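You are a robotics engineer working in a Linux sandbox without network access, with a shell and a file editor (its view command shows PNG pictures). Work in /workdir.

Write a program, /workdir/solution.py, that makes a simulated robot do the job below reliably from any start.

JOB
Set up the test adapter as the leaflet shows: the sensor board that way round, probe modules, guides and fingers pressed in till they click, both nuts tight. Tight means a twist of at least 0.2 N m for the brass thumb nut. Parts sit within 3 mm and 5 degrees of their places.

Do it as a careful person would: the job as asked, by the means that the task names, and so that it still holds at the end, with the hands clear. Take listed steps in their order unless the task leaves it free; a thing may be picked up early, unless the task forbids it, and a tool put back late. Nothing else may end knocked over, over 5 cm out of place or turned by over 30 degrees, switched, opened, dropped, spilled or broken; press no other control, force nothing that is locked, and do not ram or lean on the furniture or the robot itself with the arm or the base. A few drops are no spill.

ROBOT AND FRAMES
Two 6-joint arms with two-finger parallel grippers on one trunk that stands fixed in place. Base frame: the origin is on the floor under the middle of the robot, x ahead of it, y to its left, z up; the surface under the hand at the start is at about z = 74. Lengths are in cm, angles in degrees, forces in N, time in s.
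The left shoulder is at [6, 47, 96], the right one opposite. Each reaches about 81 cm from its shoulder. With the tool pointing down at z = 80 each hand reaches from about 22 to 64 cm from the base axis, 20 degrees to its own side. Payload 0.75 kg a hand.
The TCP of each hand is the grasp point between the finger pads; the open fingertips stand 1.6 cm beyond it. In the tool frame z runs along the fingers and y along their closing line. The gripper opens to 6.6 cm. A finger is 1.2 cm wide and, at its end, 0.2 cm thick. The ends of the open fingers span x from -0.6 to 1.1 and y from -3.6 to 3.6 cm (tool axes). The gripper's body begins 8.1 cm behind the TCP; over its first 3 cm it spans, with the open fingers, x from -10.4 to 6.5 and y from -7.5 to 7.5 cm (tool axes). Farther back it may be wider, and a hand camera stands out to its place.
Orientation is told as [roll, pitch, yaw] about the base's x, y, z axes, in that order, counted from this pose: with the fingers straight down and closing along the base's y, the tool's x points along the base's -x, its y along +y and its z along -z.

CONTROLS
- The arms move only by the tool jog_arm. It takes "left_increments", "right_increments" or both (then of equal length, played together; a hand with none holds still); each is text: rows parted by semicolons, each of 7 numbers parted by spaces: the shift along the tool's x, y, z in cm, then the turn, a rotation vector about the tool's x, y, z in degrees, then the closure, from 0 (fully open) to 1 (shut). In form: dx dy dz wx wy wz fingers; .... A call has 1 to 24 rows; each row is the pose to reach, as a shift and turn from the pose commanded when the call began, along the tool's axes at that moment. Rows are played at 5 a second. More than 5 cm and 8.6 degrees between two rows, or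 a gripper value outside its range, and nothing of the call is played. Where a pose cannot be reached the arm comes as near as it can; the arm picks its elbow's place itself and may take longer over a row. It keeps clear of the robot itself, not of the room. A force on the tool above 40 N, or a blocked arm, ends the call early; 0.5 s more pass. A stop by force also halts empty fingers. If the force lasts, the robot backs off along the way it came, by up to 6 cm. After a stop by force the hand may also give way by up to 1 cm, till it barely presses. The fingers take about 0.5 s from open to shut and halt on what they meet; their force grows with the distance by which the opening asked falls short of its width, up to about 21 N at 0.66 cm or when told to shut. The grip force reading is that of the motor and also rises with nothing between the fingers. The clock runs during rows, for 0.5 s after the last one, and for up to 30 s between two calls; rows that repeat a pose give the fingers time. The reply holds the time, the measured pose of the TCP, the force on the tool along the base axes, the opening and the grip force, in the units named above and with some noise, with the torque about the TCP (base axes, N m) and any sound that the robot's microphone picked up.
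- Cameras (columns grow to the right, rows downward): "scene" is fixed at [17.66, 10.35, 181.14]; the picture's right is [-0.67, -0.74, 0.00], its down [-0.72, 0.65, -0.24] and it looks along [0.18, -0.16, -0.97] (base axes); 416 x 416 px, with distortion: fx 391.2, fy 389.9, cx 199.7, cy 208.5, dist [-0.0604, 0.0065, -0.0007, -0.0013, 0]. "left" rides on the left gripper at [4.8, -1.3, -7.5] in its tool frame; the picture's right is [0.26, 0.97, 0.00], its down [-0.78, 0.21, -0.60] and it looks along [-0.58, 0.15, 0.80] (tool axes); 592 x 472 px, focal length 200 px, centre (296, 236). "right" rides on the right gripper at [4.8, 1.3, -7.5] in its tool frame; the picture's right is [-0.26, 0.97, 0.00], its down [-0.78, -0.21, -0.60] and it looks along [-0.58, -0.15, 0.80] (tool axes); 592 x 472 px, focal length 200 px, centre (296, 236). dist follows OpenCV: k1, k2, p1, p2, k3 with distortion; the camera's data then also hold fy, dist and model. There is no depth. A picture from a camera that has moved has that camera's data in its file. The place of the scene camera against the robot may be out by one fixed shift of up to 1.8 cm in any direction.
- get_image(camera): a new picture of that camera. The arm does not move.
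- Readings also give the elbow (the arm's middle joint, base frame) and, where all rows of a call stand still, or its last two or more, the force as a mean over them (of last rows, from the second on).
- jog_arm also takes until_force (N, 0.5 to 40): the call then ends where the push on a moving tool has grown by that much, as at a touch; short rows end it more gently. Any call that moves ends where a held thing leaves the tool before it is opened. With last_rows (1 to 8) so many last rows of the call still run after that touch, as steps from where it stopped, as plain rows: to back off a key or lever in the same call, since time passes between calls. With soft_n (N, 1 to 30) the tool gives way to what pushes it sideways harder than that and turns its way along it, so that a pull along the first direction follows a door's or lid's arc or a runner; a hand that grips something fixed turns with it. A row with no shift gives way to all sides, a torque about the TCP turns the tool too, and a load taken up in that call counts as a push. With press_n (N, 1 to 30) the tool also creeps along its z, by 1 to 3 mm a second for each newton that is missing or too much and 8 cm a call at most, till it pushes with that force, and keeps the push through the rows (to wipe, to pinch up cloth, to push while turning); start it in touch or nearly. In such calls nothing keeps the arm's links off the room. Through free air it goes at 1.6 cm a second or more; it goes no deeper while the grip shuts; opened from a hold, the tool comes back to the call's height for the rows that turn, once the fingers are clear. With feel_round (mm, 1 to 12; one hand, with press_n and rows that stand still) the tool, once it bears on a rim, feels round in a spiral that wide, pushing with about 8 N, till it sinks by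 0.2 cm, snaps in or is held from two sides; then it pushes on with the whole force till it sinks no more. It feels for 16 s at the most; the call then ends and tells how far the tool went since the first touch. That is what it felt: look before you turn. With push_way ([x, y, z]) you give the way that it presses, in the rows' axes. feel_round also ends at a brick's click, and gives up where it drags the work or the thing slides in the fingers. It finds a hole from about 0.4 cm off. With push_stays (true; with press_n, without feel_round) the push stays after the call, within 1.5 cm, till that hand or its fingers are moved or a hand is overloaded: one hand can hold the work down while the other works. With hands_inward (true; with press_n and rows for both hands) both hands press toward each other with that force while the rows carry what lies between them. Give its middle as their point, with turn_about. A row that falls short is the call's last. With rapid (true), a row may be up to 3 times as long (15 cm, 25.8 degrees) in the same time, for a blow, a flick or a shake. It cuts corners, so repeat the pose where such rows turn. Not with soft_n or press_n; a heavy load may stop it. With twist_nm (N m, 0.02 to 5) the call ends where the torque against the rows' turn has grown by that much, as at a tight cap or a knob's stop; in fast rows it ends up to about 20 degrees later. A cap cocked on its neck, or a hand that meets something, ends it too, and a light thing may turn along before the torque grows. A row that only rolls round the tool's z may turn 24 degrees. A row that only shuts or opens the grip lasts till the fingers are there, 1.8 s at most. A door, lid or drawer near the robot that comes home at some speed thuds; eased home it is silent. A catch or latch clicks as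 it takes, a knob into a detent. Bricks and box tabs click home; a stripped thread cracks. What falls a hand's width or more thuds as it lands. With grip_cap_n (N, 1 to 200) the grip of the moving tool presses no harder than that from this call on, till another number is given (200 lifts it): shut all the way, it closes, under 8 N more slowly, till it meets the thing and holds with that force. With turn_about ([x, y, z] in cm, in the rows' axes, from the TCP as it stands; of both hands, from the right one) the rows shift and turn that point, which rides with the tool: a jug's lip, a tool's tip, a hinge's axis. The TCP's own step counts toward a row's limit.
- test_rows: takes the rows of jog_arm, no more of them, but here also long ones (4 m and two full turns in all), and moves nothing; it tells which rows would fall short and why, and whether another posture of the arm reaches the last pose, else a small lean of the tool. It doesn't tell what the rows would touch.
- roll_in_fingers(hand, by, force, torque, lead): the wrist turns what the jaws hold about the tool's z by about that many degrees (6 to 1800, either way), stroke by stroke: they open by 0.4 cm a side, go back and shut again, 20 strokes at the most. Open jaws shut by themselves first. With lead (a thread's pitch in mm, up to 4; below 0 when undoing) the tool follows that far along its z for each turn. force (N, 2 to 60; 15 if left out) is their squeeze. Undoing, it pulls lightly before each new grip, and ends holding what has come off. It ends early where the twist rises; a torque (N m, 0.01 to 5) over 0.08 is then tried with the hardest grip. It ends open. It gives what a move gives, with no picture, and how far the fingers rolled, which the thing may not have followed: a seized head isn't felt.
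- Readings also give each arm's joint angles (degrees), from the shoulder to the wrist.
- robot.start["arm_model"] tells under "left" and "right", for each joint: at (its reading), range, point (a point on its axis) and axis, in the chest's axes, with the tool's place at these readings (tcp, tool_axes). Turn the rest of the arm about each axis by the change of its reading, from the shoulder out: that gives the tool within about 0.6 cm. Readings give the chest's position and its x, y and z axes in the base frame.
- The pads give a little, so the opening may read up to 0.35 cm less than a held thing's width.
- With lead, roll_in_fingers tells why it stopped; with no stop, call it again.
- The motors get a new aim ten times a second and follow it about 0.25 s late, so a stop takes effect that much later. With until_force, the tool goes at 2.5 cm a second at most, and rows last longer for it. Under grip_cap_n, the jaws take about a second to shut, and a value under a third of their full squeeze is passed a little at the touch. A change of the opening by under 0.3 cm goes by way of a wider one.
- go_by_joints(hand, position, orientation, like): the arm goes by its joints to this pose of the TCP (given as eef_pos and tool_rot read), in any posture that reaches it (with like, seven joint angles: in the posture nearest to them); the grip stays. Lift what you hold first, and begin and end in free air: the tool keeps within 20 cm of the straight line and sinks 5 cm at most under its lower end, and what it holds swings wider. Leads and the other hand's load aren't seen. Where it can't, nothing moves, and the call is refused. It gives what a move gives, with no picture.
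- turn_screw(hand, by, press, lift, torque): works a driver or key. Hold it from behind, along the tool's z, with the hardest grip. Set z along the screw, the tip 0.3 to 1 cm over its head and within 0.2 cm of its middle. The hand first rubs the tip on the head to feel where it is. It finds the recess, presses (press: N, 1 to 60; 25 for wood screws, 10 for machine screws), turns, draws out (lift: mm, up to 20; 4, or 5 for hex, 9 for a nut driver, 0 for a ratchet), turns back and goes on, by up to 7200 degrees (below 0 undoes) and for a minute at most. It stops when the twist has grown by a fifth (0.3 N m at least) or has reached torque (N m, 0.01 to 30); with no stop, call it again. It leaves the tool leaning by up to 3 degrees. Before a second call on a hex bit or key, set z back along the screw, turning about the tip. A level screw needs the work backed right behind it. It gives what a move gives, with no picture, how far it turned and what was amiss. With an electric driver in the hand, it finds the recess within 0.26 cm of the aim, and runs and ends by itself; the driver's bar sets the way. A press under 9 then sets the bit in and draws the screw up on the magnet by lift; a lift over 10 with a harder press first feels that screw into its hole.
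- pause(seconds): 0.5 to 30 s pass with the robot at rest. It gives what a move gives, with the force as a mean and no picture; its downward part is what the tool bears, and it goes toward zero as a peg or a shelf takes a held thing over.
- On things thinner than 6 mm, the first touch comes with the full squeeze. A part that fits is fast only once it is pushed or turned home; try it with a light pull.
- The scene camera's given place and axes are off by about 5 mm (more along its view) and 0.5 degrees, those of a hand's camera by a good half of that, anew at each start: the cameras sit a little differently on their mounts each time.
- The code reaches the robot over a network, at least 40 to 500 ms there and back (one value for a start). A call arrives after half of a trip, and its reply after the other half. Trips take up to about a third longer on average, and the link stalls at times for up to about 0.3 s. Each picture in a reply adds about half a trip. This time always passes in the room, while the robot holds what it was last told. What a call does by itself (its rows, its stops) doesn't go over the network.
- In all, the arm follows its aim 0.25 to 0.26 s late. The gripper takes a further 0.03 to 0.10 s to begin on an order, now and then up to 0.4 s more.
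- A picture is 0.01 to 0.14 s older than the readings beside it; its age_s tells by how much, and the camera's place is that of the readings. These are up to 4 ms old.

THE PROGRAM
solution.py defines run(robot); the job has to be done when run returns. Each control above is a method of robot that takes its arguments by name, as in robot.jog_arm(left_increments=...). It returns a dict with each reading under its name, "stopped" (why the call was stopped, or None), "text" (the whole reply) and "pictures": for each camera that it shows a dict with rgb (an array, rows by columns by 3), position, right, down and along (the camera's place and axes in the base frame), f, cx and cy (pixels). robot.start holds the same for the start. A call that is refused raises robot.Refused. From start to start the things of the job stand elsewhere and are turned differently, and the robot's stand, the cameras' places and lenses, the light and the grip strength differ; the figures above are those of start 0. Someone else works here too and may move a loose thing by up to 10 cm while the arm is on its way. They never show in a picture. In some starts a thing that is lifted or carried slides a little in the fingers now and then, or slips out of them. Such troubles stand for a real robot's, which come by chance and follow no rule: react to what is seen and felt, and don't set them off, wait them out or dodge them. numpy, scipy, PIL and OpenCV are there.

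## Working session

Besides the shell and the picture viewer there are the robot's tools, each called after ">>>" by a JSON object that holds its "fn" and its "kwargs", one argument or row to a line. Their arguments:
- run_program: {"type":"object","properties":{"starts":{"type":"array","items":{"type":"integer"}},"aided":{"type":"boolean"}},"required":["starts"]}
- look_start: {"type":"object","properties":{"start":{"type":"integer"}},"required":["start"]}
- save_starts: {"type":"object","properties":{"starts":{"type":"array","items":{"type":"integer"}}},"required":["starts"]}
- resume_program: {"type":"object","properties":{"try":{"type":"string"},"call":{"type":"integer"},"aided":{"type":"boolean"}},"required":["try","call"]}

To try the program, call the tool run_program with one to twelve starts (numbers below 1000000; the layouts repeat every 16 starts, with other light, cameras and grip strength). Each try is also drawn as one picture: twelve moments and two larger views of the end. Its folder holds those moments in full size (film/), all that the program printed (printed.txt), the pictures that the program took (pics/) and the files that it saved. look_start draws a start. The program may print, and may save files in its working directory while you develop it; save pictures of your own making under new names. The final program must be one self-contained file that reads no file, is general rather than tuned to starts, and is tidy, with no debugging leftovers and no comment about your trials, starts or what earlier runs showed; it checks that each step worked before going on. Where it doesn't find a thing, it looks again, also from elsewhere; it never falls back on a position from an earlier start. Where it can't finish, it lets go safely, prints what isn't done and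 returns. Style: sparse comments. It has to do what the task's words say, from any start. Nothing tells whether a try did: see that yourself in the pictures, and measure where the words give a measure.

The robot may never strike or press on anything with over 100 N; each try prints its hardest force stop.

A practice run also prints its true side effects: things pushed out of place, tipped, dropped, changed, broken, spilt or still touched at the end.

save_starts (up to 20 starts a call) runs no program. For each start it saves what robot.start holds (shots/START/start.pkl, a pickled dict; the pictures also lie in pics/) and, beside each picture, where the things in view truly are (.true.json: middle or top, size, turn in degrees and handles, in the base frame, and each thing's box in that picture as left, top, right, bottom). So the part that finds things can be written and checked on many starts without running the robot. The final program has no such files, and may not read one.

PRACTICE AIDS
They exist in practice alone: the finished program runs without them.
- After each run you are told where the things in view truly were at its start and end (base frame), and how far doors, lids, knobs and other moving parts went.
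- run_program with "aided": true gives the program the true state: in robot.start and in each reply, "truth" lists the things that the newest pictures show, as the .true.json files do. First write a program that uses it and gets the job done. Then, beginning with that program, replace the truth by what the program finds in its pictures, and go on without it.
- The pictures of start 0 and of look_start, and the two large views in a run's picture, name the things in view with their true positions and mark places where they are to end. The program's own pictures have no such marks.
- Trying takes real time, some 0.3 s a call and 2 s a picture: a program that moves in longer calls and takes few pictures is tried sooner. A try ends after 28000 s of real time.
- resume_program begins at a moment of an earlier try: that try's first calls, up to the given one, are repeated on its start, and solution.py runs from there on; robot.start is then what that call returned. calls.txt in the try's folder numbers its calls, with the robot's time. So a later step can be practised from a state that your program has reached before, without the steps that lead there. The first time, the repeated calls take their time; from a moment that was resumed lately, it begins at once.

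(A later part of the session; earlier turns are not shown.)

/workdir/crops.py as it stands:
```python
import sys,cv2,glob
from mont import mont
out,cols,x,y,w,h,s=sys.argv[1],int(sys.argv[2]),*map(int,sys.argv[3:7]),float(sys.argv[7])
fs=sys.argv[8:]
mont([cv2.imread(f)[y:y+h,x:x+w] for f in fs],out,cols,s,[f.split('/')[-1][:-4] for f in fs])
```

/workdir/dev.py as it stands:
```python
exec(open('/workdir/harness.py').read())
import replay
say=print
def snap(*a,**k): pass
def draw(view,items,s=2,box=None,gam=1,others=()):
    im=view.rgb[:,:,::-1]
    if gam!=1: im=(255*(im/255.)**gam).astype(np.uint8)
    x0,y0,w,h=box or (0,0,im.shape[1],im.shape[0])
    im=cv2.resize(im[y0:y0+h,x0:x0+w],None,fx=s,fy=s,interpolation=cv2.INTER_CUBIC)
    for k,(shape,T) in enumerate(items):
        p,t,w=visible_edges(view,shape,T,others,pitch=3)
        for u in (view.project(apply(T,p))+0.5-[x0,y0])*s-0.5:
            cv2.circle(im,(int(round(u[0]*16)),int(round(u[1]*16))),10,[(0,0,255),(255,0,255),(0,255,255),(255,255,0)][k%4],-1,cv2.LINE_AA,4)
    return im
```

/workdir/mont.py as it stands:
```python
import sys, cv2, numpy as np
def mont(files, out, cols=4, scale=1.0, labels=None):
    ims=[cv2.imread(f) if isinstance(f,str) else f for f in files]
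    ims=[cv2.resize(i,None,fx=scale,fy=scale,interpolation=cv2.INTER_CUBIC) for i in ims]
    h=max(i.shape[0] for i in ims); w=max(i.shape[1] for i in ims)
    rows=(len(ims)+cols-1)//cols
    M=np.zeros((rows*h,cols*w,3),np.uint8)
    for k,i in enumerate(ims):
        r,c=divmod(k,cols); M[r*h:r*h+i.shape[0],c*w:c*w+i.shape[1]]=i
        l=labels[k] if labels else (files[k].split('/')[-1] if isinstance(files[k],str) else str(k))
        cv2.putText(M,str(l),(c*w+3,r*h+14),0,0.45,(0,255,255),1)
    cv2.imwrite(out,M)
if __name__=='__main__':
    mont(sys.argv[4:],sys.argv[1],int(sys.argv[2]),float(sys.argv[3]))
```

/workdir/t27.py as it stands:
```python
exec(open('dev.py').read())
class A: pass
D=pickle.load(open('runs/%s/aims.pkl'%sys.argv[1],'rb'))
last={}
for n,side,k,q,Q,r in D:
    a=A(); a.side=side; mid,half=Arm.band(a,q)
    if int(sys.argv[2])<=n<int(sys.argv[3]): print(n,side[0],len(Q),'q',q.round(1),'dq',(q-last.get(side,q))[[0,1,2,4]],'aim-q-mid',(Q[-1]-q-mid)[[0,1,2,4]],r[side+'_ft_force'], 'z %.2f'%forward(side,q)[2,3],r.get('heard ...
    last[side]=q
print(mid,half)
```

View /workdir/v/a.png

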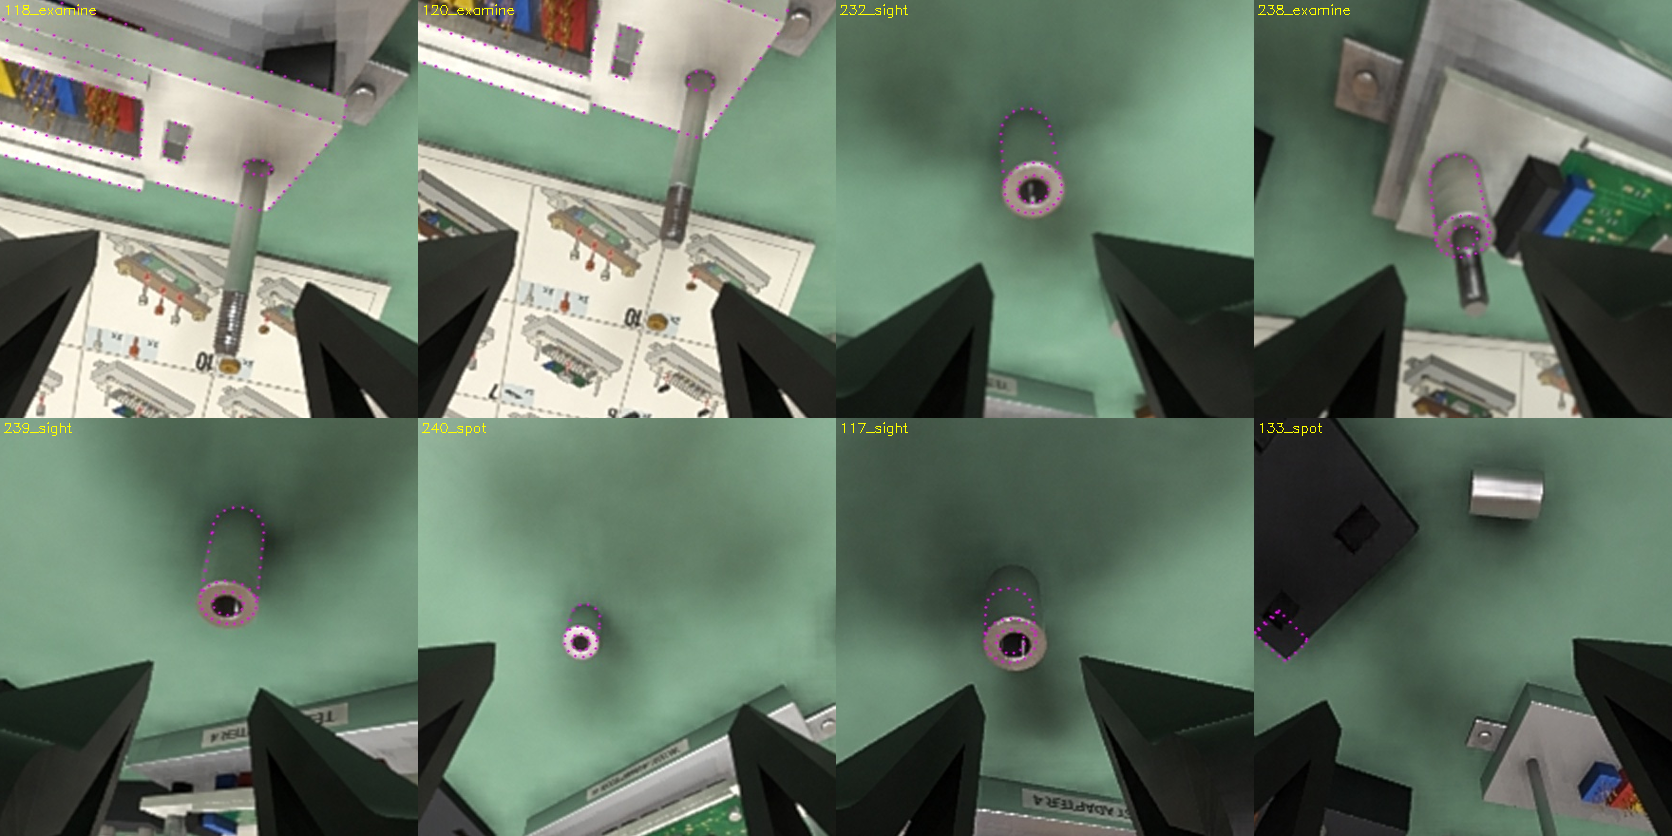

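```bash
cd /workdir; awk '/CHECKPOINT s6/{f=1} f' runs/035_start2/out.txt | tr -s ' ' | grep -v "^ base\|^ held\|^ host\|^go \|^ open\|^ push\|^cpu\|^ seen\|^ bear" | cut -c1-140 | grep -v "^land [1-9]" | head -120
```

```text
CHECKPOINT s6 call 237 t 415.9
===== short sleeve [0. 9.5 0. ] attempt 0 call 237
plan short sleeve direct 0.82 ('left', 0, 27)
sight short sleeve share 0.73 n 33 tint 1.00 [0.14 0.29 0.02 0. 0. 0.01]
grip 1.67 of 1.64 [-0.11 0.17 -0.1 0.32 0.07 -0.1 ]
land 0 (0, 0) miss [-0.08 0.02] z 0.92 -2.7 [-0.19 0.2 0.34]
HALT the short sleeve does not go into its hole
===== short sleeve [0. 9.5 0. ] attempt 1 call 281
put [-0.08 -0.06 -0.2 0.13 0.35 -0.11] [0.3, -0.2, 5.4]
plan short sleeve direct 0.81 ('left', 0, 27)
sight short sleeve share 0.63 n 29 tint 0.98 [ 0.13 -0.17 0.01 -0. -0. -0. ]
 reland [-0.25 0.19 -0.36 0.27 0.31 0.15]
grip 1.61 of 1.64 [ 0.16 -0.08 0.16 0.07 -0.04 -0.24]
land 0 (0, 0) miss [ 0.05 -0.11] z 0.94 -0.4 [-0.1 -0.47 0.12]
 lower 6.23 [-0.06 0.18 6.04 0.09 0.15 0.22] [2.8, -2.0, 3.3]
 lower 4.70 [-0.14 0.2 4.37 0.4 0.26 -0.15] [4.9, -4.5, 1.7]
 lower 3.16 [-0.17 0.21 3.17 0.25 0.13 -0.12] [3.2, -2.7, 2.9]
 lower 1.63 [-0.14 0.23 1.49 0.27 0.15 -0.01] [-3.9, 3.6, 3.3]
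 lower 0.10 [-0.11 0.21 0.19 0.13 0.26 0.08] [-5.2, 4.9, 6.3]
examine ['0.57', '0.63', '0.64', '0.58', '0.29', '0.33', '0.34', '0.48', '0.48', '0.67', '0.66', '0.63', '0.47'] 39 [-0.05 0.34 6.92 -4.5 0.
press left 3.57 -45 31
examine ['0.55', '0.67', '0.61', '0.49', '0.44', '0.34', '0.18', '0.15', '0.14', '0.14', '0.14', '0.13', '0.14'] 17 [-0.08 -0.03 0.22 0.48 -
 << 326 jog_arm stopped in row 6 (left hand): the force on the tool passed its limit at 40 N (the readings are from after the stop); the com
HALT the left arm was stopped on its way
===== short sleeve [0. 9.5 0. ] attempt 2 call 326
examine ['0.55', '0.58', '0.55', '0.52', '0.35', '0.34', '0.11', '0.13', '0.16', '0.16', '0.21', '0.34', '0.28'] 11 [-0. -0.07 0.04 0.25 0.0
CHECKPOINT s7 call 330 t 569.7
===== carrier [0. 0. 1.8] attempt 0 call 330
plan carrier direct 2.50 ('left', 0, 39)
sight carrier share 0.71 n 135 tint 0.94 [ 0.18 0.61 0.01 -0.04 0.09 1.01]
 reland [ 0.08 -0.05 0.17 -0.01 -0.17 0.03]
grip 4.92 of 5.04 [ 0.03 0.01 -0.11 0.02 -0.08 -0.22]
land 0 (0, 0) miss [-0.22 -0.09] z 0.31 -1.6 [ 0.52 0.53 -0.12]
HALT the carrier does not go into its hole
===== carrier [0. 0. 1.8] attempt 1 call 377
put [-0.13 -0.02 -0.08 -0.16 0.33 0.14] [-6.4, 5.0, 2.3]
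plan carrier direct 2.14 ('right', 0, 31)
sight carrier share 0.75 n 155 tint 0.93 [-0.11 -0.33 -0. -0.04 0.02 0.81]
grip 4.89 of 5.04 [-0.07 -0.13 -0.07 -0.13 -0.07 0.02]
land 0 (0, 0) miss [-0.02 -0. ] z 0.44 1.9 [-0.19 0.4 0.08]
level 0 -0.10 [ 0.11 -0.03 -0.8 ] [ 0.14 -0.03 -0.9 ]
 lower 4.39 [ 0.05 -0.04 4.22 -0.33 -0.23 -0.08] [0.8, 0.6, 3.1]
 lower 3.02 [ 0.06 -0.08 2.75 -0.32 -0.39 0.09] [-0.2, -1.1, 2.5]
 lower 1.66 [ 0.1 -0.04 1.5 0.5 0.08 -0.25] [1.9, 1.7, 2.4]
 lower 0.30 [ 0.04 -0.07 0.05 0.15 -0.02 0.11] [-5.7, -5.6, 2.1]
examine ['0.80', '0.80', '0.80', '0.46', '0.46', '0.45', '0.45', '0.38', '0.36', '0.42', '0.46'] 175 [-0.04 -0.07 -0.01 0.49 -0.51 0.48] []
CHECKPOINT s8 call 415 t 731.1
===== guide [ 0. -6.84 2.6 ] attempt 0 call 415
plan guide direct 2.33 ('right', 69.6, 23)
sight guide share 0.81 n 159 tint 1.00 [ 0.07 -0.06 0. 0.01 -0.04 0.5 ]
grip 3.26 of 3.39 [-0.02 -0.01 0.11 0.03 -0.26 -0.41]
land 0 (0, 0) miss [0.02 0.34] z 1.23 -0.7 [ 0.05 -0.13 0.5 ]
HALT the guide does not go into its hole
===== guide [ 0. -6.84 2.6 ] attempt 1 call 482
put [ 0.06 -0.17 -0.36 -0.49 -0.06 -0.16] [-2.8, -3.0, 10.5]
plan guide direct 1.37 ('right', 69.6, 23)
sight guide share 0.85 n 41 tint 1.00 [ 0.23 0.76 0.02 -0.01 -0. -0.95]
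grip 3.31 of 3.39 [-0.09 -0.18 -0.09 -0.37 -0.05 0.37]
land 0 (0, 0) miss [-0.04 -0.04] z 0.83 -2.4 [-0.21 0.02 -0.22]
HALT the guide does not go into its hole
===== guide [ 0. -6.84 2.6 ] attempt 2 call 556
put [-0.12 -0.22 -0.22 -0.17 -0.12 -0.07] [-4.8, -4.1, 5.6]
plan guide direct 1.37 ('right', 69.6, 23)
sight guide share 0.82 n 47 tint 1.00 [ 0.09 0.28 0.01 -0. -0. -0.05]
 reland [-0.17 -0.15 -0.37 -0.17 0.37 -0.17]
grip 3.27 of 3.39 [-0.01 0.13 0.11 -0.38 0.07 0.32]
land 0 (0, 0) miss [-0.16 -0.08] z 0.09 3.4 [-0.34 0.54 -0.18]
 << 589 jog_arm None heard: snap
 << 590 jog_arm None heard: pop
HALT the guide does not click
===== guide [ 0. -6.84 2.6 ] attempt 3 call 590
put [-0.11 -0.23 -0.06 -0.38 0.18 -0.49] [-5.8, -5.6, 7.0]
plan guide direct 1.37 ('right', 69.6, 23)
sight guide share 0.84 n 48 tint 1.00 [ 0.06 0.16 0.02 -0. -0. -0.55]
 reland [ 0.06 0.1 0.09 0.15 -0.09 -0.18]
grip 3.27 of 3.39 [ 0.12 -0.12 0.22 -0.25 -0.01 -0.32]
land 0 (0, 0) miss [-0.11 0.06] z 0.34 -2.9 [-0.15 0.08 0.03]
 << 620 jog_arm None heard: snap
examine ['0.79', '0.83', '0.65', '0.66', '0.47', '0.48', '0.65', '0.71'] 24 [-0.01 0.03 0.09 0.19 -0.69 0.19] ['snap']
CHECKPOINT s9 call 624 t 1041.5
===== guide [0. 6.84 2.6 ] attempt 0 call 624
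plan guide direct 5.07 ('right', 69.6, 51)
sight guide share 0.81 n 113 tint 1.00 [ 0.03 -0.06 -0.11 -0.18 -0.04 -0. ]
 reland [-0.53 -0.11 -0.11 -0.17 0.63 -0.4 ]
grip 3.28 of 3.39 [-0.34 -0.16 -0.14 -0.3 0.61 -0.2 ]
land 0 (0, 0) miss [-0.19 0.24] z 0.42 2.0 [-0.11 0.55 0.18]
HALT the guide does not go into its hole
===== guide [0. 6.84 2.6 ] attempt 1 call 705
put [ 0.05 -0.24 -0.14 -1.13 0.4 0.05] [-5.0, -9.2, 4.7]
plan guide direct 2.62 ('left', -69.6, 35)
sight guide share 0.80 n 39 tint 1.00 [ 0.17 0.42 -0. -0. -0. 5.88]
 reland [ 0.07 -0.37 0.41 -0.36 -0.59 0.04]
grip 3.26 of 3.39 [-0.17 0.13 -0.3 0.23 0.06 -0.28]
 << 727 jog_arm stopped in row 6 (left hand): the held thing left the tool; the commanded pose is now the measured one stopped in row 6 (lef
HALT the left arm was stopped on its way
===== guide [0. 6.84 2.6 ] attempt 2 call 727
 cand guide 2 [43.28 19.76 75.59] score 0.78 share 0.29 n 4
 cand guide 2 [57.28 -8.89 80.39] score 0.76 share 0.49 n 8
 cand guide 1 [43.14 20.38 74.59] score 0.71 share 0.26 n 2
 cand guide 0 [43.69 19.37 74.6 ] score 0.69 share 0.11 n 2
 cand guide 2 [56.49 7.22 75.59] score 0.68 share 0.31 n 4
 cand guide 0 [57.6 -7.32 79.4 ] score 0.63 share 0.53 n 9
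 cand guide 0 [57.23 -8.49 79.4 ] score 0.62 share 0.45 n 7
plan guide direct inf
 staged 4.29 right 0 -36 [46.6 -5. 74.6] 30
sight guide share 0.55 n 17 tint 0.04 [ 0.02 0.6 -2.23 1.83 -0.26 -0.49]
HALT the guide is not where it was
===== guide [0. 6.84 2.6 ] attempt 3 call 738
 cand guide 0 [ 59.03 -11.06 79.4 ] score 0.89 share 0.66 n 20
 cand guide 2 [ 60.7 -20.77 75.59] score 0.84 share 0.38 n 6
 cand guide 1 [ 61.9 -20.92 78.79] score 0.77 share 0.20 n 4
 cand guide 0 [ 61.69 -21.09 78.8 ] score 0.76 share 0.39 n 10
 cand guide 2 [ 61.16 -20.77 79.79] score 0.71 share 0.47 n 11
 cand guide 1 [ 60.96 -21.52 78.79] score 0.70 share 0.30 n 7
 cand guide 2 [ 62.07 -23.04 79.79] score 0.67 share 0.29 n 5
plan guide direct 5.09 ('right', 69.6, 51)
sight guide share 0.58 n 25 tint 1.00 [ 0.09 -0.49 -0.01 0. -0. -3.23]
grip 2.50 of 3.39 [ 0. -0.21 0.02 -0.19 -0.11 -0.21]
HALT the grip on the guide went wrong
===== guide [0. 6.84 2.6 ] attempt 4 call 751
```

```bash
cd /workdir; awk '/CHECKPOINT s6/{f=1} f' runs/035_start2/out.txt | tr -s ' ' | grep "^land\|^ seen\|=====" | cut -c1-60 | awk '/^land/{printf "%s |", $0; next}{print}' | head -52; python3 t27.py 035_start2 250 268 | tr -s ' '
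```

```text
===== short sleeve [0. 9.5 0. ] attempt 0 call 237
land 0 (0, 0) miss [-0.08 0.02] z 0.92 -2.7 [-0.19 0.2 0.34] | seen [-0.08 0.07 0.9 ] lean 0.5
land 1 (0, 0) miss [ 0.21 -0.16] z 0.26 2.5 [ 0.12 -1.14 -0. | seen [ 0.01 -0.28 0.23] lean 1.1
land 2 (0, 0) miss [0.15 0.03] z 0.22 3.9 [ 0.1 -0.94 -0.25] | seen [ 0.11 -0.09 0.22] lean 1.0
land 3 (-0.1, 0) miss [-0.16 0.08] z -0.19 -1.0 [-0.04 -0.41 | seen [-0.17 0.21 -0.21] lean 0.4
land 4 (0.1, 0) miss [ 0.12 -0.17] z 0.24 2.9 [-0.38 -0.88 0 | seen [ 0.01 -0.27 0.24] lean 0.8
land 5 (0, 0.1) miss [-0.02 0.02] z 0.26 0.1 [ 0.15 -0.54 0. | seen [0.04 0.11 0.23] lean 0.7
land 6 (0, -0.1) miss [-0.02 0.04] z 0.25 1.2 [ 0.11 -0.64 0 | seen [-0.07 -0.06 0.23] lean 0.6
land 7 (-0.2, 0) miss [0. 0.15] z 0.18 2.0 [ 0.1 -0.66 -0.07 | seen [-0.1 0.2 0.15] lean 0.7
land 8 (0.2, 0) miss [ 0.09 -0.06] z 0.24 4.6 [-0. -0.98 -0. | seen [ 0.18 -0.22 0.23] lean 0.9
land 9 (0, 0.2) miss [ 0.01 -0.13] z 0.28 0.3 [ 0.22 -0.85 - | seen [0.03 0.06 0.23] lean 0.7
land 10 (0, -0.2) miss [-0.03 -0.11] z 0.25 2.6 [-0.12 -0.87 | seen [-0.21 -0.22 0.24] lean 0.9
===== short sleeve [0. 9.5 0. ] attempt 1 call 281
land 0 (0, 0) miss [ 0.05 -0.11] z 0.94 -0.4 [-0.1 -0.47 0.1 | seen [-0.03 -0.14 0.92] lean 0.7
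land 1 (0, 0) miss [0.16 0.02] z 0.20 3.2 [-0.1 -0.52 -0.25] | seen [ 0.08 -0.11 0.17] lean 0.3
land 2 (0, 0) miss [-0.06 0.05] z -0.19 0.5 [-0.02 -0.28 0.2 | seen [-0.06 0.05 -0.21] lean 0.4
land 3 (-0.1, 0) miss [-0.14 0. ] z -0.63 -1.6 [-0.03 0.11 - | seen [-0.22 0.15 -0.64] lean 0.3
===== short sleeve [0. 9.5 0. ] attempt 2 call 326
===== carrier [0. 0. 1.8] attempt 0 call 330
land 0 (0, 0) miss [-0.22 -0.09] z 0.31 -1.6 [ 0.52 0.53 -0. | seen [-0.25 0.07 0.3 ] lean 0.7
land 1 (0, 0) miss [0.11 0.04] z -0.14 6.2 [ 0.09 0.13 -0.29 | seen [ 0.08 -0.07 -0.16] lean 0.1
land 2 (0, 0) miss [ 0.04 -0.07] z -0.11 4.1 [ 0.03 0. -0.24 | seen [-0.06 -0.12 -0.16] lean 0.0
land 3 (-0.1, 0) miss [ 0.05 -0.03] z -0.15 6.8 [ 0.63 -0.38 | seen [-0.07 -0.04 -0.18] lean 0.7
land 4 (0.1, 0) miss [-0.07 0.11] z -0.15 3.7 [ 0.19 0.33 -0 | seen [ 0.07 0.05 -0.17] lean 0.4
land 5 (0, 0.1) miss [ 0.07 -0.3 ] z 0.18 -2.7 [-0.05 0. -0. | seen [-0.08 -0.22 0.16] lean 0.1
land 6 (0, -0.1) miss [-0.02 0.13] z -0.12 5.0 [ 0.3 0.1 -0. | seen [-0.06 -0. -0.16] lean 0.3
land 7 (-0.2, 0) miss [-0.02 0.03] z 0.16 -3.9 [-0.08 0.13 - | seen [-0.14 0.15 0.13] lean 0.2
land 8 (0.2, 0) miss [0.16 0.03] z -0.14 7.0 [ 0.19 -0.37 -0 | seen [ 0.26 -0.23 -0.14] lean 0.5
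land 9 (0, 0.2) miss [0.08 0.01] z -0.22 3.3 [ 0.02 -0.33 -0 | seen [ 0.17 0.08 -0.26] lean 0.3
land 10 (0, -0.2) miss [-0.16 -0.01] z -0.16 5.2 [-0.03 -0.1 | seen [-0.26 -0.08 -0.17] lean 0.2
===== carrier [0. 0. 1.8] attempt 1 call 377
land 0 (0, 0) miss [-0.02 -0. ] z 0.44 1.9 [-0.19 0.4 0.08] | seen [-0.03 -0.01 0.4 ] lean 0.6
land 1 (0, 0) miss [ 0.01 -0.08] z -0.62 2.2 [ 0.11 -0.38 0. | seen [ 0.03 -0.06 -0.63] lean 0.4
===== guide [ 0. -6.84 2.6 ] attempt 0 call 415
land 0 (0, 0) miss [0.02 0.34] z 1.23 -0.7 [ 0.05 -0.13 0.5  | seen [-0.25 -0.03 1.52] lean 1.5
land 1 (0, 0) miss [0.18 0.23] z 0.33 10.3 [ 0.76 -0.23 0.17 | seen [-0.06 0.19 0.35] lean 0.5
land 2 (0, 0) miss [0.04 0. ] z 0.32 0.7 [ 0.56 -0.64 0.02] | seen [ 0.27 -0.15 0.34] lean 0.7
land 3 (-0.1, 0) miss [0.24 0.02] z 0.29 12.9 [ 0.88 -0.35 - | seen [0.06 0.05 0.34] lean 0.5
land 4 (0.1, 0) miss [-0.03 0. ] z 0.31 13.8 [ 0.98 0.03 -0. | seen [0.21 0.03 0.3 ] lean 0.4
land 5 (0, 0.1) miss [ 0.02 -0.03] z 0.29 9.3 [ 0.64 -0.18 - | seen [0.05 0.08 0.3 ] lean 0.8
land 6 (0, -0.1) miss [-0.11 -0.18] z 0.20 13.8 [ 0.43 -0.2  | seen [ 0.05 -0.32 0.22] lean 0.4
land 7 (-0.2, 0) miss [0.1 0.12] z 0.24 11.5 [ 0.85 -0.2 -0. | seen [-0.02 0.03 0.24] lean 0.4
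land 8 (0.2, 0) miss [-0.04 0.03] z 0.21 11.1 [ 0.87 -0.33 - | seen [0.25 0.18 0.28] lean 1.0
land 9 (0, 0.2) miss [-0.01 -0.18] z 0.27 9.6 [ 0.78 -0.26 - | seen [-0.15 -0.23 0.41] lean 0.1
land 10 (0, -0.2) miss [0.04 0.1 ] z 0.39 10.2 [ 0.58 -0.18  | seen [ 0.18 -0.05 0.41] lean 0.7
===== guide [ 0. -6.84 2.6 ] attempt 1 call 482
land 0 (0, 0) miss [-0.04 -0.04] z 0.83 -2.4 [-0.21 0.02 -0. | seen [ 0.01 -0.03 0.84] lean 0.4
land 1 (0, 0) miss [0.22 0.11] z 0.37 11.9 [ 0.49 -0.04 -0.4 | seen [0.09 0.21 0.39] lean 0.2
land 2 (0, 0) miss [0.12 0.24] z 0.37 8.6 [ 0.51 -0.24 -0.05 | seen [-0.02 0.24 0.38] lean 0.2
land 3 (-0.1, 0) miss [-0.13 0.03] z 0.35 10.2 [ 0.51 0.07 - | seen [ 0.04 -0.12 0.35] lean 0.6
land 4 (0.1, 0) miss [-0.03 -0.04] z 0.35 11.3 [ 0.29 0.07 - | seen [0.22 0.07 0.34] lean 0.7
land 5 (0, 0.1) miss [0.02 0.01] z 0.37 9.8 [ 0.5 0.15 -0.45 | seen [-0. 0. 0.46] lean 1.2
250 l 7 q [39.1 57.4 35.3 -2.6 62.3 1.4] dq [-0.36 -1.53 4.91 -2.97] aim-q-mid [-0.05 -1. 0.77 -0.78] [2.5, -1.9, -2.7] z 87.64 
252 l 5 q [39.4 58.6 32.5 -2.3 63.6 1.2] dq [ 0.33 1.19 -2.76 1.31] aim-q-mid [ 0.2 0.83 -0.55 0.19] [-14.4, 12.2, -0.4] z 87.90 
253 l 9 q [39.3 56.7 38.4 -2.9 58.4 1.2] dq [-0.09 -1.94 5.9 -5.18] aim-q-mid [-0.24 0.15 -0.27 0.45] [15.1, -13.4, 2.5] z 86.99 
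255 l 5 q [39.3 57.9 33.6 -2.7 63.1 1.7] dq [-0.02 1.24 -4.79 4.69] aim-q-mid [-0.05 0.94 -0.61 0.16] [-14.6, 12.0, -0.9] z 88.05 
256 l 10 q [39.1 56.7 38.3 -2.8 58.7 0.9] dq [-0.22 -1.16 4.65 -4.45] aim-q-mid [-0.13 -0.39 0.77 -0.23] [13.7, -11.4, 3.9] z 86.95 
258 l 5 q [39.3 57.6 34.3 -2.2 63. 1.1] dq [ 0.22 0.86 -4.02 4.28] aim-q-mid [ 0.23 0.56 0.12 -0.25] [-14.7, 12.1, -1.0] z 88.00 
259 l 10 q [39. 56.1 40.1 -2.8 58.1 1.4] dq [-0.26 -1.48 5.82 -4.81] aim-q-mid [-0.07 -0.39 0.16 -0.16] [13.9, -11.4, -1.0] z 86.54 
261 l 5 q [39.4 58.3 32.7 -2.7 63.7 1.7] dq [ 0.4 2.15 -7.34 5.6 ] aim-q-mid [ 0.14 1.09 -0.8 0.09] [-14.3, 12.7, -2.0] z 88.13 
262 l 10 q [39.2 57.2 37.4 -2.5 59.3 1.5] dq [-0.25 -1.11 4.61 -4.39] aim-q-mid [-0.16 -0.31 0.68 -0.27] [14.1, -12.2, 2.9] z 86.98 
264 l 5 q [39.2 57.4 35.2 -2.3 61.8 1.4] dq [-0.02 0.27 -2.13 2.47] aim-q-mid [-0.05 1. -1.27 0.72] [-12.5, 10.3, -1.7] z 87.72 
265 l 8 q [39. 56.5 38.7 -2.9 58.9 1.3] dq [-0.11 -0.97 3.47 -2.95] aim-q-mid [-0.24 -0.5 1.18 -0.94] [5.8, -4.4, 0.1] z 86.97 
267 l 5 q [39.5 58.2 33.2 -2.5 63.4 1.7] dq [ 0.4 1.7 -5.54 4.48] aim-q-mid [ 0.1 0.62 -0.1 -0.08] [-14.4, 11.8, -1.8] z 88.03 
[ 0. -0.11 -0.42 -0.01 -0.01 0. ] [0.13 0.17 0.4 0.15 0.19 0.14]
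```

```bash
cd /workdir; for r in 0 2 3; do echo start $r; awk '/===== guide/{f=1} /===== sensor/{f=0} f' runs/035_start$r/out.txt | tr -s ' ' | grep "^ held\|^grip\|^put\|^land [12] " | awk '/^grip/{n=0} /held/{n++; if(n>3) next} {print}' | cut -c1-72 | head -28; done; ls runs/035_start2/s | grep sight | tr '\n' ' '
```

```text
start 0
grip 3.25 of 3.39 [-0.02 -0.06 0.05 -0.24 0.27 0.4 ]
 held 0.64 0.62 n 32 [-0.04 0.01 -0.11 -0.11 0.07 -0.27] 3.25
 held 0.33 0.40 n 15 [-0.09 -0.02 -0.12 -0.6 1.54 -1.39] 3.25
 held 0.34 0.52 n 27 [-0.14 -0. -0.23 -1.01 -4.09 -2.33] 3.25
land 1 (0, 0) miss [0.1 0.03] z 0.45 -1.9 [ 0.11 -0.12 0.26]
land 2 (0, 0) miss [ 0.07 -0.07] z 0.19 2.0 [ 0.16 -0.26 0.13]
put [-0.03 -0.06 -0.37 0. -0.05 0.17] [-3.7, -3.2, 11.5]
grip 3.27 of 3.39 [ 0.15 0.09 0.27 0.18 -0.07 -0.1 ]
 held 0.50 0.54 n 26 [-0.21 0.01 -0.25 -0.09 0.14 -0.24] 3.27
 held 0.56 0.56 n 26 [-0.21 0.01 -0.26 0.05 -0.85 0.12] 3.27
 held 0.63 0.65 n 31 [-0.23 0. -0.25 0.1 -2. 0.28] 3.27
land 1 (0, 0) miss [0.08 0.02] z 0.52 -1.9 [0.13 0.04 0.27]
land 2 (0, 0) miss [0.03 0.07] z 0.00 -3.8 [0.17 0.16 0.15]
put [ 0.02 0.02 -0.07 0.32 -0.13 -0.07] [-1.0, -1.3, 7.7]
grip 3.29 of 3.39 [ 0.01 -0.05 0.09 -0.13 -0.39 0.09]
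 held 0.55 0.59 n 28 [ 0.02 0.01 -0.18 -0.17 0.22 -0.44] 3.29
 held 0.56 0.61 n 28 [ 0.02 0.01 -0.18 -0.22 0. -0.55] 3.29
 held 0.57 0.61 n 29 [ 0.01 0.01 -0.19 -0. -0.96 -0.02] 3.29
land 1 (0, 0) miss [0.12 0.03] z 0.30 -2.0 [ 0.21 -0.08 0.19]
put [-0.03 -0.13 -0.07 -0.07 -0.2 0.09] [-6.9, -5.0, 5.4]
grip 3.26 of 3.39 [ 0.07 0.06 0.17 0.11 -0.27 0.12]
 held 0.50 0.58 n 26 [-0.11 0.01 -0.17 0.34 0.25 0.82] 3.26
 held 0.49 0.59 n 23 [-0.11 0.01 -0.18 0.34 0.13 0.8 ] 3.26
 held 0.56 0.60 n 28 [-0.11 0.01 -0.18 0.42 -0.23 1.02] 3.26
land 1 (0, 0) miss [-0. -0.1] z -0.19 -3.0 [ 0.06 0.16 -0.02]
put [-0.01 -0.08 -0.05 0.12 0.02 0.12] [0.8, 0.9, 4.7]
grip 3.32 of 3.39 [ 0.18 0.15 0.3 0.04 -0.2 0. ]
 held 0.49 0.60 n 32 [-0.17 -0.01 -0.42 -0.32 4.64 -0.72] 3.32
start 2
grip 3.26 of 3.39 [-0.02 -0.01 0.11 0.03 -0.26 -0.41]
 held 0.63 0.63 n 33 [-0. 0.01 -0.11 0.16 -0.07 0.39] 3.26
 held 0.74 0.74 n 39 [-0.01 0.02 -0.11 0.39 -0.78 0.92] 3.26
 held 0.67 0.80 n 44 [ 0.19 -0. -0.46 -0.09 1. -0.2 ] 3.26
land 1 (0, 0) miss [0.18 0.23] z 0.33 10.3 [ 0.76 -0.23 0.17]
land 2 (0, 0) miss [0.04 0. ] z 0.32 0.7 [ 0.56 -0.64 0.02]
put [ 0.06 -0.17 -0.36 -0.49 -0.06 -0.16] [-2.8, -3.0, 10.5]
grip 3.31 of 3.39 [-0.09 -0.18 -0.09 -0.37 -0.05 0.37]
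 held 0.59 0.63 n 31 [ 0.12 0.02 -0.12 -0.1 0.37 -0.28] 3.31
 held 0.55 0.79 n 42 [ 0.32 0. -0.5 -0.36 0.71 -0.88] 3.31
 held 0.67 0.72 n 38 [ 0.32 0.01 -0.51 -0.17 0.2 -0.44] 3.31
land 1 (0, 0) miss [0.22 0.11] z 0.37 11.9 [ 0.49 -0.04 -0.42]
land 2 (0, 0) miss [0.12 0.24] z 0.37 8.6 [ 0.51 -0.24 -0.05]
put [-0.12 -0.22 -0.22 -0.17 -0.12 -0.07] [-4.8, -4.1, 5.6]
grip 3.27 of 3.39 [-0.01 0.13 0.11 -0.38 0.07 0.32]
 held 0.68 0.68 n 36 [-0.2 0.02 -0.07 0.14 -0.07 0.28] 3.27
 held 0.73 0.74 n 37 [-0.2 0.01 -0.07 0.07 -0.38 0.13] 3.27
 held 0.75 0.74 n 38 [-0.2 0.01 -0.07 0.03 -0.41 0.05] 3.27
land 1 (0, 0) miss [0.14 0.06] z 0.13 -3.6 [-0.12 -0.1 0.02]
put [-0.11 -0.23 -0.06 -0.38 0.18 -0.49] [-5.8, -5.6, 7.0]
grip 3.27 of 3.39 [ 0.12 -0.12 0.22 -0.25 -0.01 -0.32]
 held 0.66 0.65 n 34 [-0.07 0.01 -0.26 0.24 -0.1 0.55] 3.27
 held 0.74 0.75 n 38 [-0.08 0.01 -0.26 0.21 -1.27 0.49] 3.27
 held 0.75 0.74 n 38 [-0.08 0. -0.26 0.19 -1.59 0.49] 3.27
land 1 (0, 0) miss [ 0.01 -0.02] z 0.14 -1.8 [-0.24 0.06 0.03]
grip 3.28 of 3.39 [-0.34 -0.16 -0.14 -0.3 0.61 -0.2 ]
 held 0.57 0.60 n 32 [ 0.27 0.01 -0.28 0.94 1.03 0.81] 3.28
 held 0.55 0.57 n 31 [ 0.31 -0.03 -0.27 -1.55 0.66 -1.22] 3.21
start 3
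grip 3.07 of 3.20 [-0.1 -0.07 -0.16 -0.17 -0.05 -0.03]
 held 0.65 0.67 n 30 [ 0.19 0.02 0.07 -0. 0.26 0.01] 3.07
 held 0.68 0.68 n 20 [ 0.18 0.01 0.06 -0.01 1.56 0.01] 3.07
 held 0.71 0.72 n 21 [ 0.2 0.02 0.07 -0.01 1.54 0.01] 3.07
land 1 (0, 0) miss [ 0.04 -0.04] z -0.01 1.2 [-0.12 0.05 0.08]
grip 3.27 of 3.39 [-0.17 -0.13 0.06 0.09 0.36 0.33]
 held 0.62 0.71 n 30 [-0.29 0.01 0.02 0.24 -0.13 0.2 ] 3.27
 held 0.48 0.49 n 24 [-0.28 0.01 0.02 0.28 -0.68 0.25] 3.27
 held 0.49 0.49 n 24 [-0.27 0.01 0.02 0.27 -1.46 0.24] 3.27
land 1 (0, 0) miss [ 0.13 -0.02] z 0.06 -5.2 [-0.04 0.16 -0.02]
land 2 (0, 0) miss [0.06 0.16] z 0.31 -4.7 [ 0.13 0.22 -0. ]
put [-0.01 -0.23 -0.3 -0.11 0.11 -0.27] [-5.4, -6.2, 6.6]
grip 3.25 of 3.39 [ 0.09 -0.02 0.13 -0.22 -0.05 -0.29]
 held 0.47 0.63 n 29 [-0.02 0.01 -0.35 0.36 4.22 0.49] 3.25
 held 0.72 0.72 n 33 [-0.02 0.01 -0.36 0.52 4.09 0.66] 3.25
 held 0.65 0.65 n 28 [-0.02 0.01 -0.35 0.48 4.1 0.61] 3.25
land 1 (0, 0) miss [ 0.02 -0.01] z 0.05 3.4 [ 0.02 0.03 -0.04]
land 2 (0, 0) miss [-0.11 0.21] z 0.26 -3.4 [ 0.43 -0.02 -0.25]
006_sight.jpg 007_sight.jpg 013_sight.jpg 019_sight.jpg 025_sight.jpg 032_sight.jpg 038_sight.jpg 044_sight.jpg 056_sight.jpg 072_sight.jpg 082_sight.jpg 098_sight.jpg 105_sight.jpg 121_sight.jpg 137_sight.jpg 144_sight.jpg 150_sight.jpg 166_sight.jpg 169_sight.jpg 171_sight.jpg 172_sight.jpg 173_sight.jpg 174_sight.jpg 175_sight.jpg 176_sight.jpg 
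```

```bash
cd /workdir; d=runs/035_start2/s; python3 crops.py v/a.png 3 440 280 320 320 1.7 $d/105* $d/106* $d/107* $d/108* $d/121* $d/123* ; cat calib.py t24.py
```

```text
from dev import *
def fit_params(make,P,free,obs,iters=6,reach=2.5,verbose=True,others=None):
    """obs: list of [view,T]; optimises the free params and all poses."""
    P=dict(P)
    for it in range(iters):
        sh=make(P); shs=[make({**P,k:P[k]+1e-5}) for k in free]
        n=len(free); H=np.eye(n)*1e-1; g=np.zeros(n); keepd=[]
        for o in obs:
            view,T=o[0],o[1]
            eye=apply(inv(T),view.pose[:3,3]); C=inv(view.pose)@T
            p,t,w=sh.samples(eye,3/view.focal[0]); loc=apply(C,p)
            keep=(loc[:,2]>1.5)&view.sees(view.pixels(loc))&~sh.hides(eye,p,-0.025)
            ps=[s.samples(eye,3/view.focal[0])[0] for s in shs]
            if any(len(x)!=len(p) for x in ps) or keep.sum()<10: keepd.append(None); continue
            p0=p[keep]; uv,nr=edge_normals(view,C,p0,t[keep]); off,st=edge_offsets(view,uv,nr,reach)
            J=edge_jacobian(view,C,p0,nr)
            K=np.array([((view.pixels(apply(C,x[keep]))-uv)*nr).sum(1)/1e-5 for x in ps]).T
            W=w[keep]*st/(1+(off/(reach/2.5))**2)**2
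            A=J.T@(J*W[:,None])+np.eye(6)*1e-2; B=J.T@(K*W[:,None]); b=J.T@(W*off); Ai=np.linalg.inv(A)
            H+=K.T@(K*W[:,None])-B.T@Ai@B; g+=K.T@(W*off)-B.T@Ai@b; keepd.append((Ai,B,b))
        d=np.linalg.solve(H,g)
        for k,x in zip(free,d): P[k]+=x
        for o,kd in zip(obs,keepd):
            if kd: o[1]=nudge(o[1],kd[0]@(kd[2]-kd[1]@d))
    if verbose: print({k:'%.3f~%.3f'%(P[k],s) for k,s in zip(free,np.sqrt(np.diag(np.linalg.inv(H))))})
    return P
def cam_prior(view,T,own=(0.5,0.5,0.2,0.2,0.2,1),pos=0.8,ang=3.5):
    D=inv(view.pose@frame((0,0,9)))@T
    cov=np.linalg.inv(carried(spread([pos]*3,[ang]*3),D))+np.diag(np.square(own))
    return np.linalg.inv(cov)
def toolpose(r,s): return frame(r[s+'_eef_pos'],Rotation.from_euler('xyz',r[s+'_tool_rot'],degrees=True).as_matrix()@DOWN)
class R0: start=pickle.load(open('/workdir/shots/0/start.pkl','rb'))
_A={}
def view0(D,n):
    s,r,p=D[n]
    if s not in _A:
        _A[s]=Arm(R0,s); st=pickle.load(open('/workdir/rig0.pkl','rb'))[0]; _A[s].errors=st[:12] if s=='left' else st[12:24]
    _A[s].take(r); return _A[s].view_of(p)
def multi(make,P,T,views,stages,pos=.12,ang=.3):
    """one shared pose start; per-view poses tied to it by a prior"""
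    from scipy.optimize import least_squares
    for free,reach in stages:
        for it in range(5):
            sh=make(P); shs=[make({**P,k:P[k]+1e-5}) for k in free]; n=len(free); H=np.eye(n+3)*.3; g=np.zeros(n+3)
            for view in views:
                eye=apply(inv(T),view.pose[:3,3]); C=inv(view.pose)@T
                p,t,w=sh.samples(eye,3/view.focal[0]); loc=apply(C,p)
                keep=(loc[:,2]>1.5)&view.sees(view.pixels(loc))&~sh.hides(eye,p,-0.025)
                ps=[s.samples(eye,3/view.focal[0])[0] for s in shs]
                if any(len(x)!=len(p) for x in ps) or keep.sum()<10: continue
                p0=p[keep]; uv,nr=edge_normals(view,C,p0,t[keep]); off,st=edge_offsets(view,uv,nr,reach)
                J=edge_jacobian(view,C,p0,nr)
                K=np.c_[np.array([((view.pixels(apply(C,x[keep]))-uv)*nr).sum(1)/1e-5 for x in ps]).T.reshape(len(uv),n),J[:,[0,1,5]]]
                W=w[keep]*st/(1+(off/(reach/2.2))**2)**2
                A=J.T@(J*W[:,None])+spread([pos]*3,[ang]*3)*8; B=J.T@(K*W[:,None]); b=J.T@(W*off); Ai=np.linalg.inv(A)
                H+=K.T@(K*W[:,None])-B.T@Ai@B; g+=K.T@(W*off)-B.T@Ai@b
            d=np.linalg.solve(H,g); P={**P,**{k:P[k]+x for k,x in zip(free,d)}}; T=nudge(T,np.array([d[n],d[n+1],0,0,0,d[n+2]]))
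    print(' '.join('%s=%.2f~%.2f'%(k,P[k],s) for k,s in zip(free,np.sqrt(np.diag(np.linalg.inv(H))))),T[:3,3],'%.2f'%yaw_of(T))
    return P,T
exec(open('calib.py').read().replace('from dev import *',"exec(open('dev.py').read())").split('def cam_prior')[0])
L=replay.readlog('033_start0')
job,seats=load(None,'033_start0','s3')
arm=job.arms[1]
def V(i):
    arm.take(L[i-1][2]); return arm.view_of(L[i][2]['pictures']['right'])
sets=[(63,47,[9,11,14]),(0,43,[37,39,42]),(0,39,[67,69,72]),(0,31,[96,98,101]),(0,31,[130,132,135]),(0,31,[170,172,175]),(0,31,[220,222,225]),(0,27,[245,247,250]),(63,27,[205,207])]
obs=[]
for hd,tilt,idx in sets:
    g=[g for g in MODULE_GRIPS if g.heading==hd and g.tilt==tilt][0]; pad=frame(PAD)
    for i in idx:
        v=V(i); prior=inv(g.pose)
        if i>200 and hd: prior=nudge(pad,np.array([-.24,0,-.2,0,-18,0]))@inv(g.pose@pad)
        f=locate(v,RED.shape,arm.pose@prior,carried(spread(.3,.05,.15,.25,1.5,1),inv(pad)@prior)); obs.append([v,f.pose])
def mk(P): return Shape().box((0,0),(P['a'],P['b']),0,P['h'],top=.3).box((0,0),(P['ta'],P['tb']),-P['t'],0,top=0)
P=dict(a=2.6,b=1.5,h=1.4,ta=1.7,tb=.9,t=.7)
P=fit_params(mk,P,['b','h','ta','tb','t'],obs)
P=fit_params(mk,dict(P,b=1.5,h=1.4),['ta','tb','t'],obs)
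P=fit_params(mk,dict(P,b=1.5,h=1.4,t=.7),['ta','tb'],obs)
# base
obs=[]
for i in (11,14,19,27,39,42,58,69,72,89,98,101,132,172,222,236,247,265):
    v=V(i); f=locate(v,BASE.shape,job.rig.base(),spread([.15]*3,[.3]*3)); obs.append([v,f.pose])
L=replay.readlog('031_start0')
for i,e in enumerate(L[:24]):
    if e[0]=='get_image' and e[1]['camera']!='scene':
        arm=job.arms[e[1]['camera']=='right']; j=max(k for k in range(i) if 'left_width' in L[k][2]); arm.take(L[j][2]); v=arm.view_of(e[2]['pictures'][arm.side])
        f=locate(v,BASE.shape,job.rig.base(),spread([.15]*3,[.3]*3)); print(i,arm.side,'%.2f'%f.share,between(job.rig.base(),f.pose)); obs.append([v,f.pose])
def mb(P):
    s=Shape().box((0,0),(P['w'],P['l']),-2.2,0,foot=0,sides=.4)
    for k in range(6): s.rect((0,(2.5-k)*P['p']),(P['sa'],P['sb']),0,.7)
    for i in(-1,1):
        s.drum((0,i*9.5),P['r'],0,6.5,top=0,foot=.5).drum((0,i*9.5),P['r2'],6.5,P['top'],foot=0)
        s.box((0,i*(P['ty']-1.1)),(P['tw'],2.2),-2.2,P['tz'],foot=0,sides=0)
    return s
P=dict(w=9,l=22.95,p=1.9,sa=2,sb=1.2,r=.39,r2=.38,top=8.4,ty=13.68,tw=2.4,tz=-1.73)
fit_params(mb,P,list(P),obs)
```

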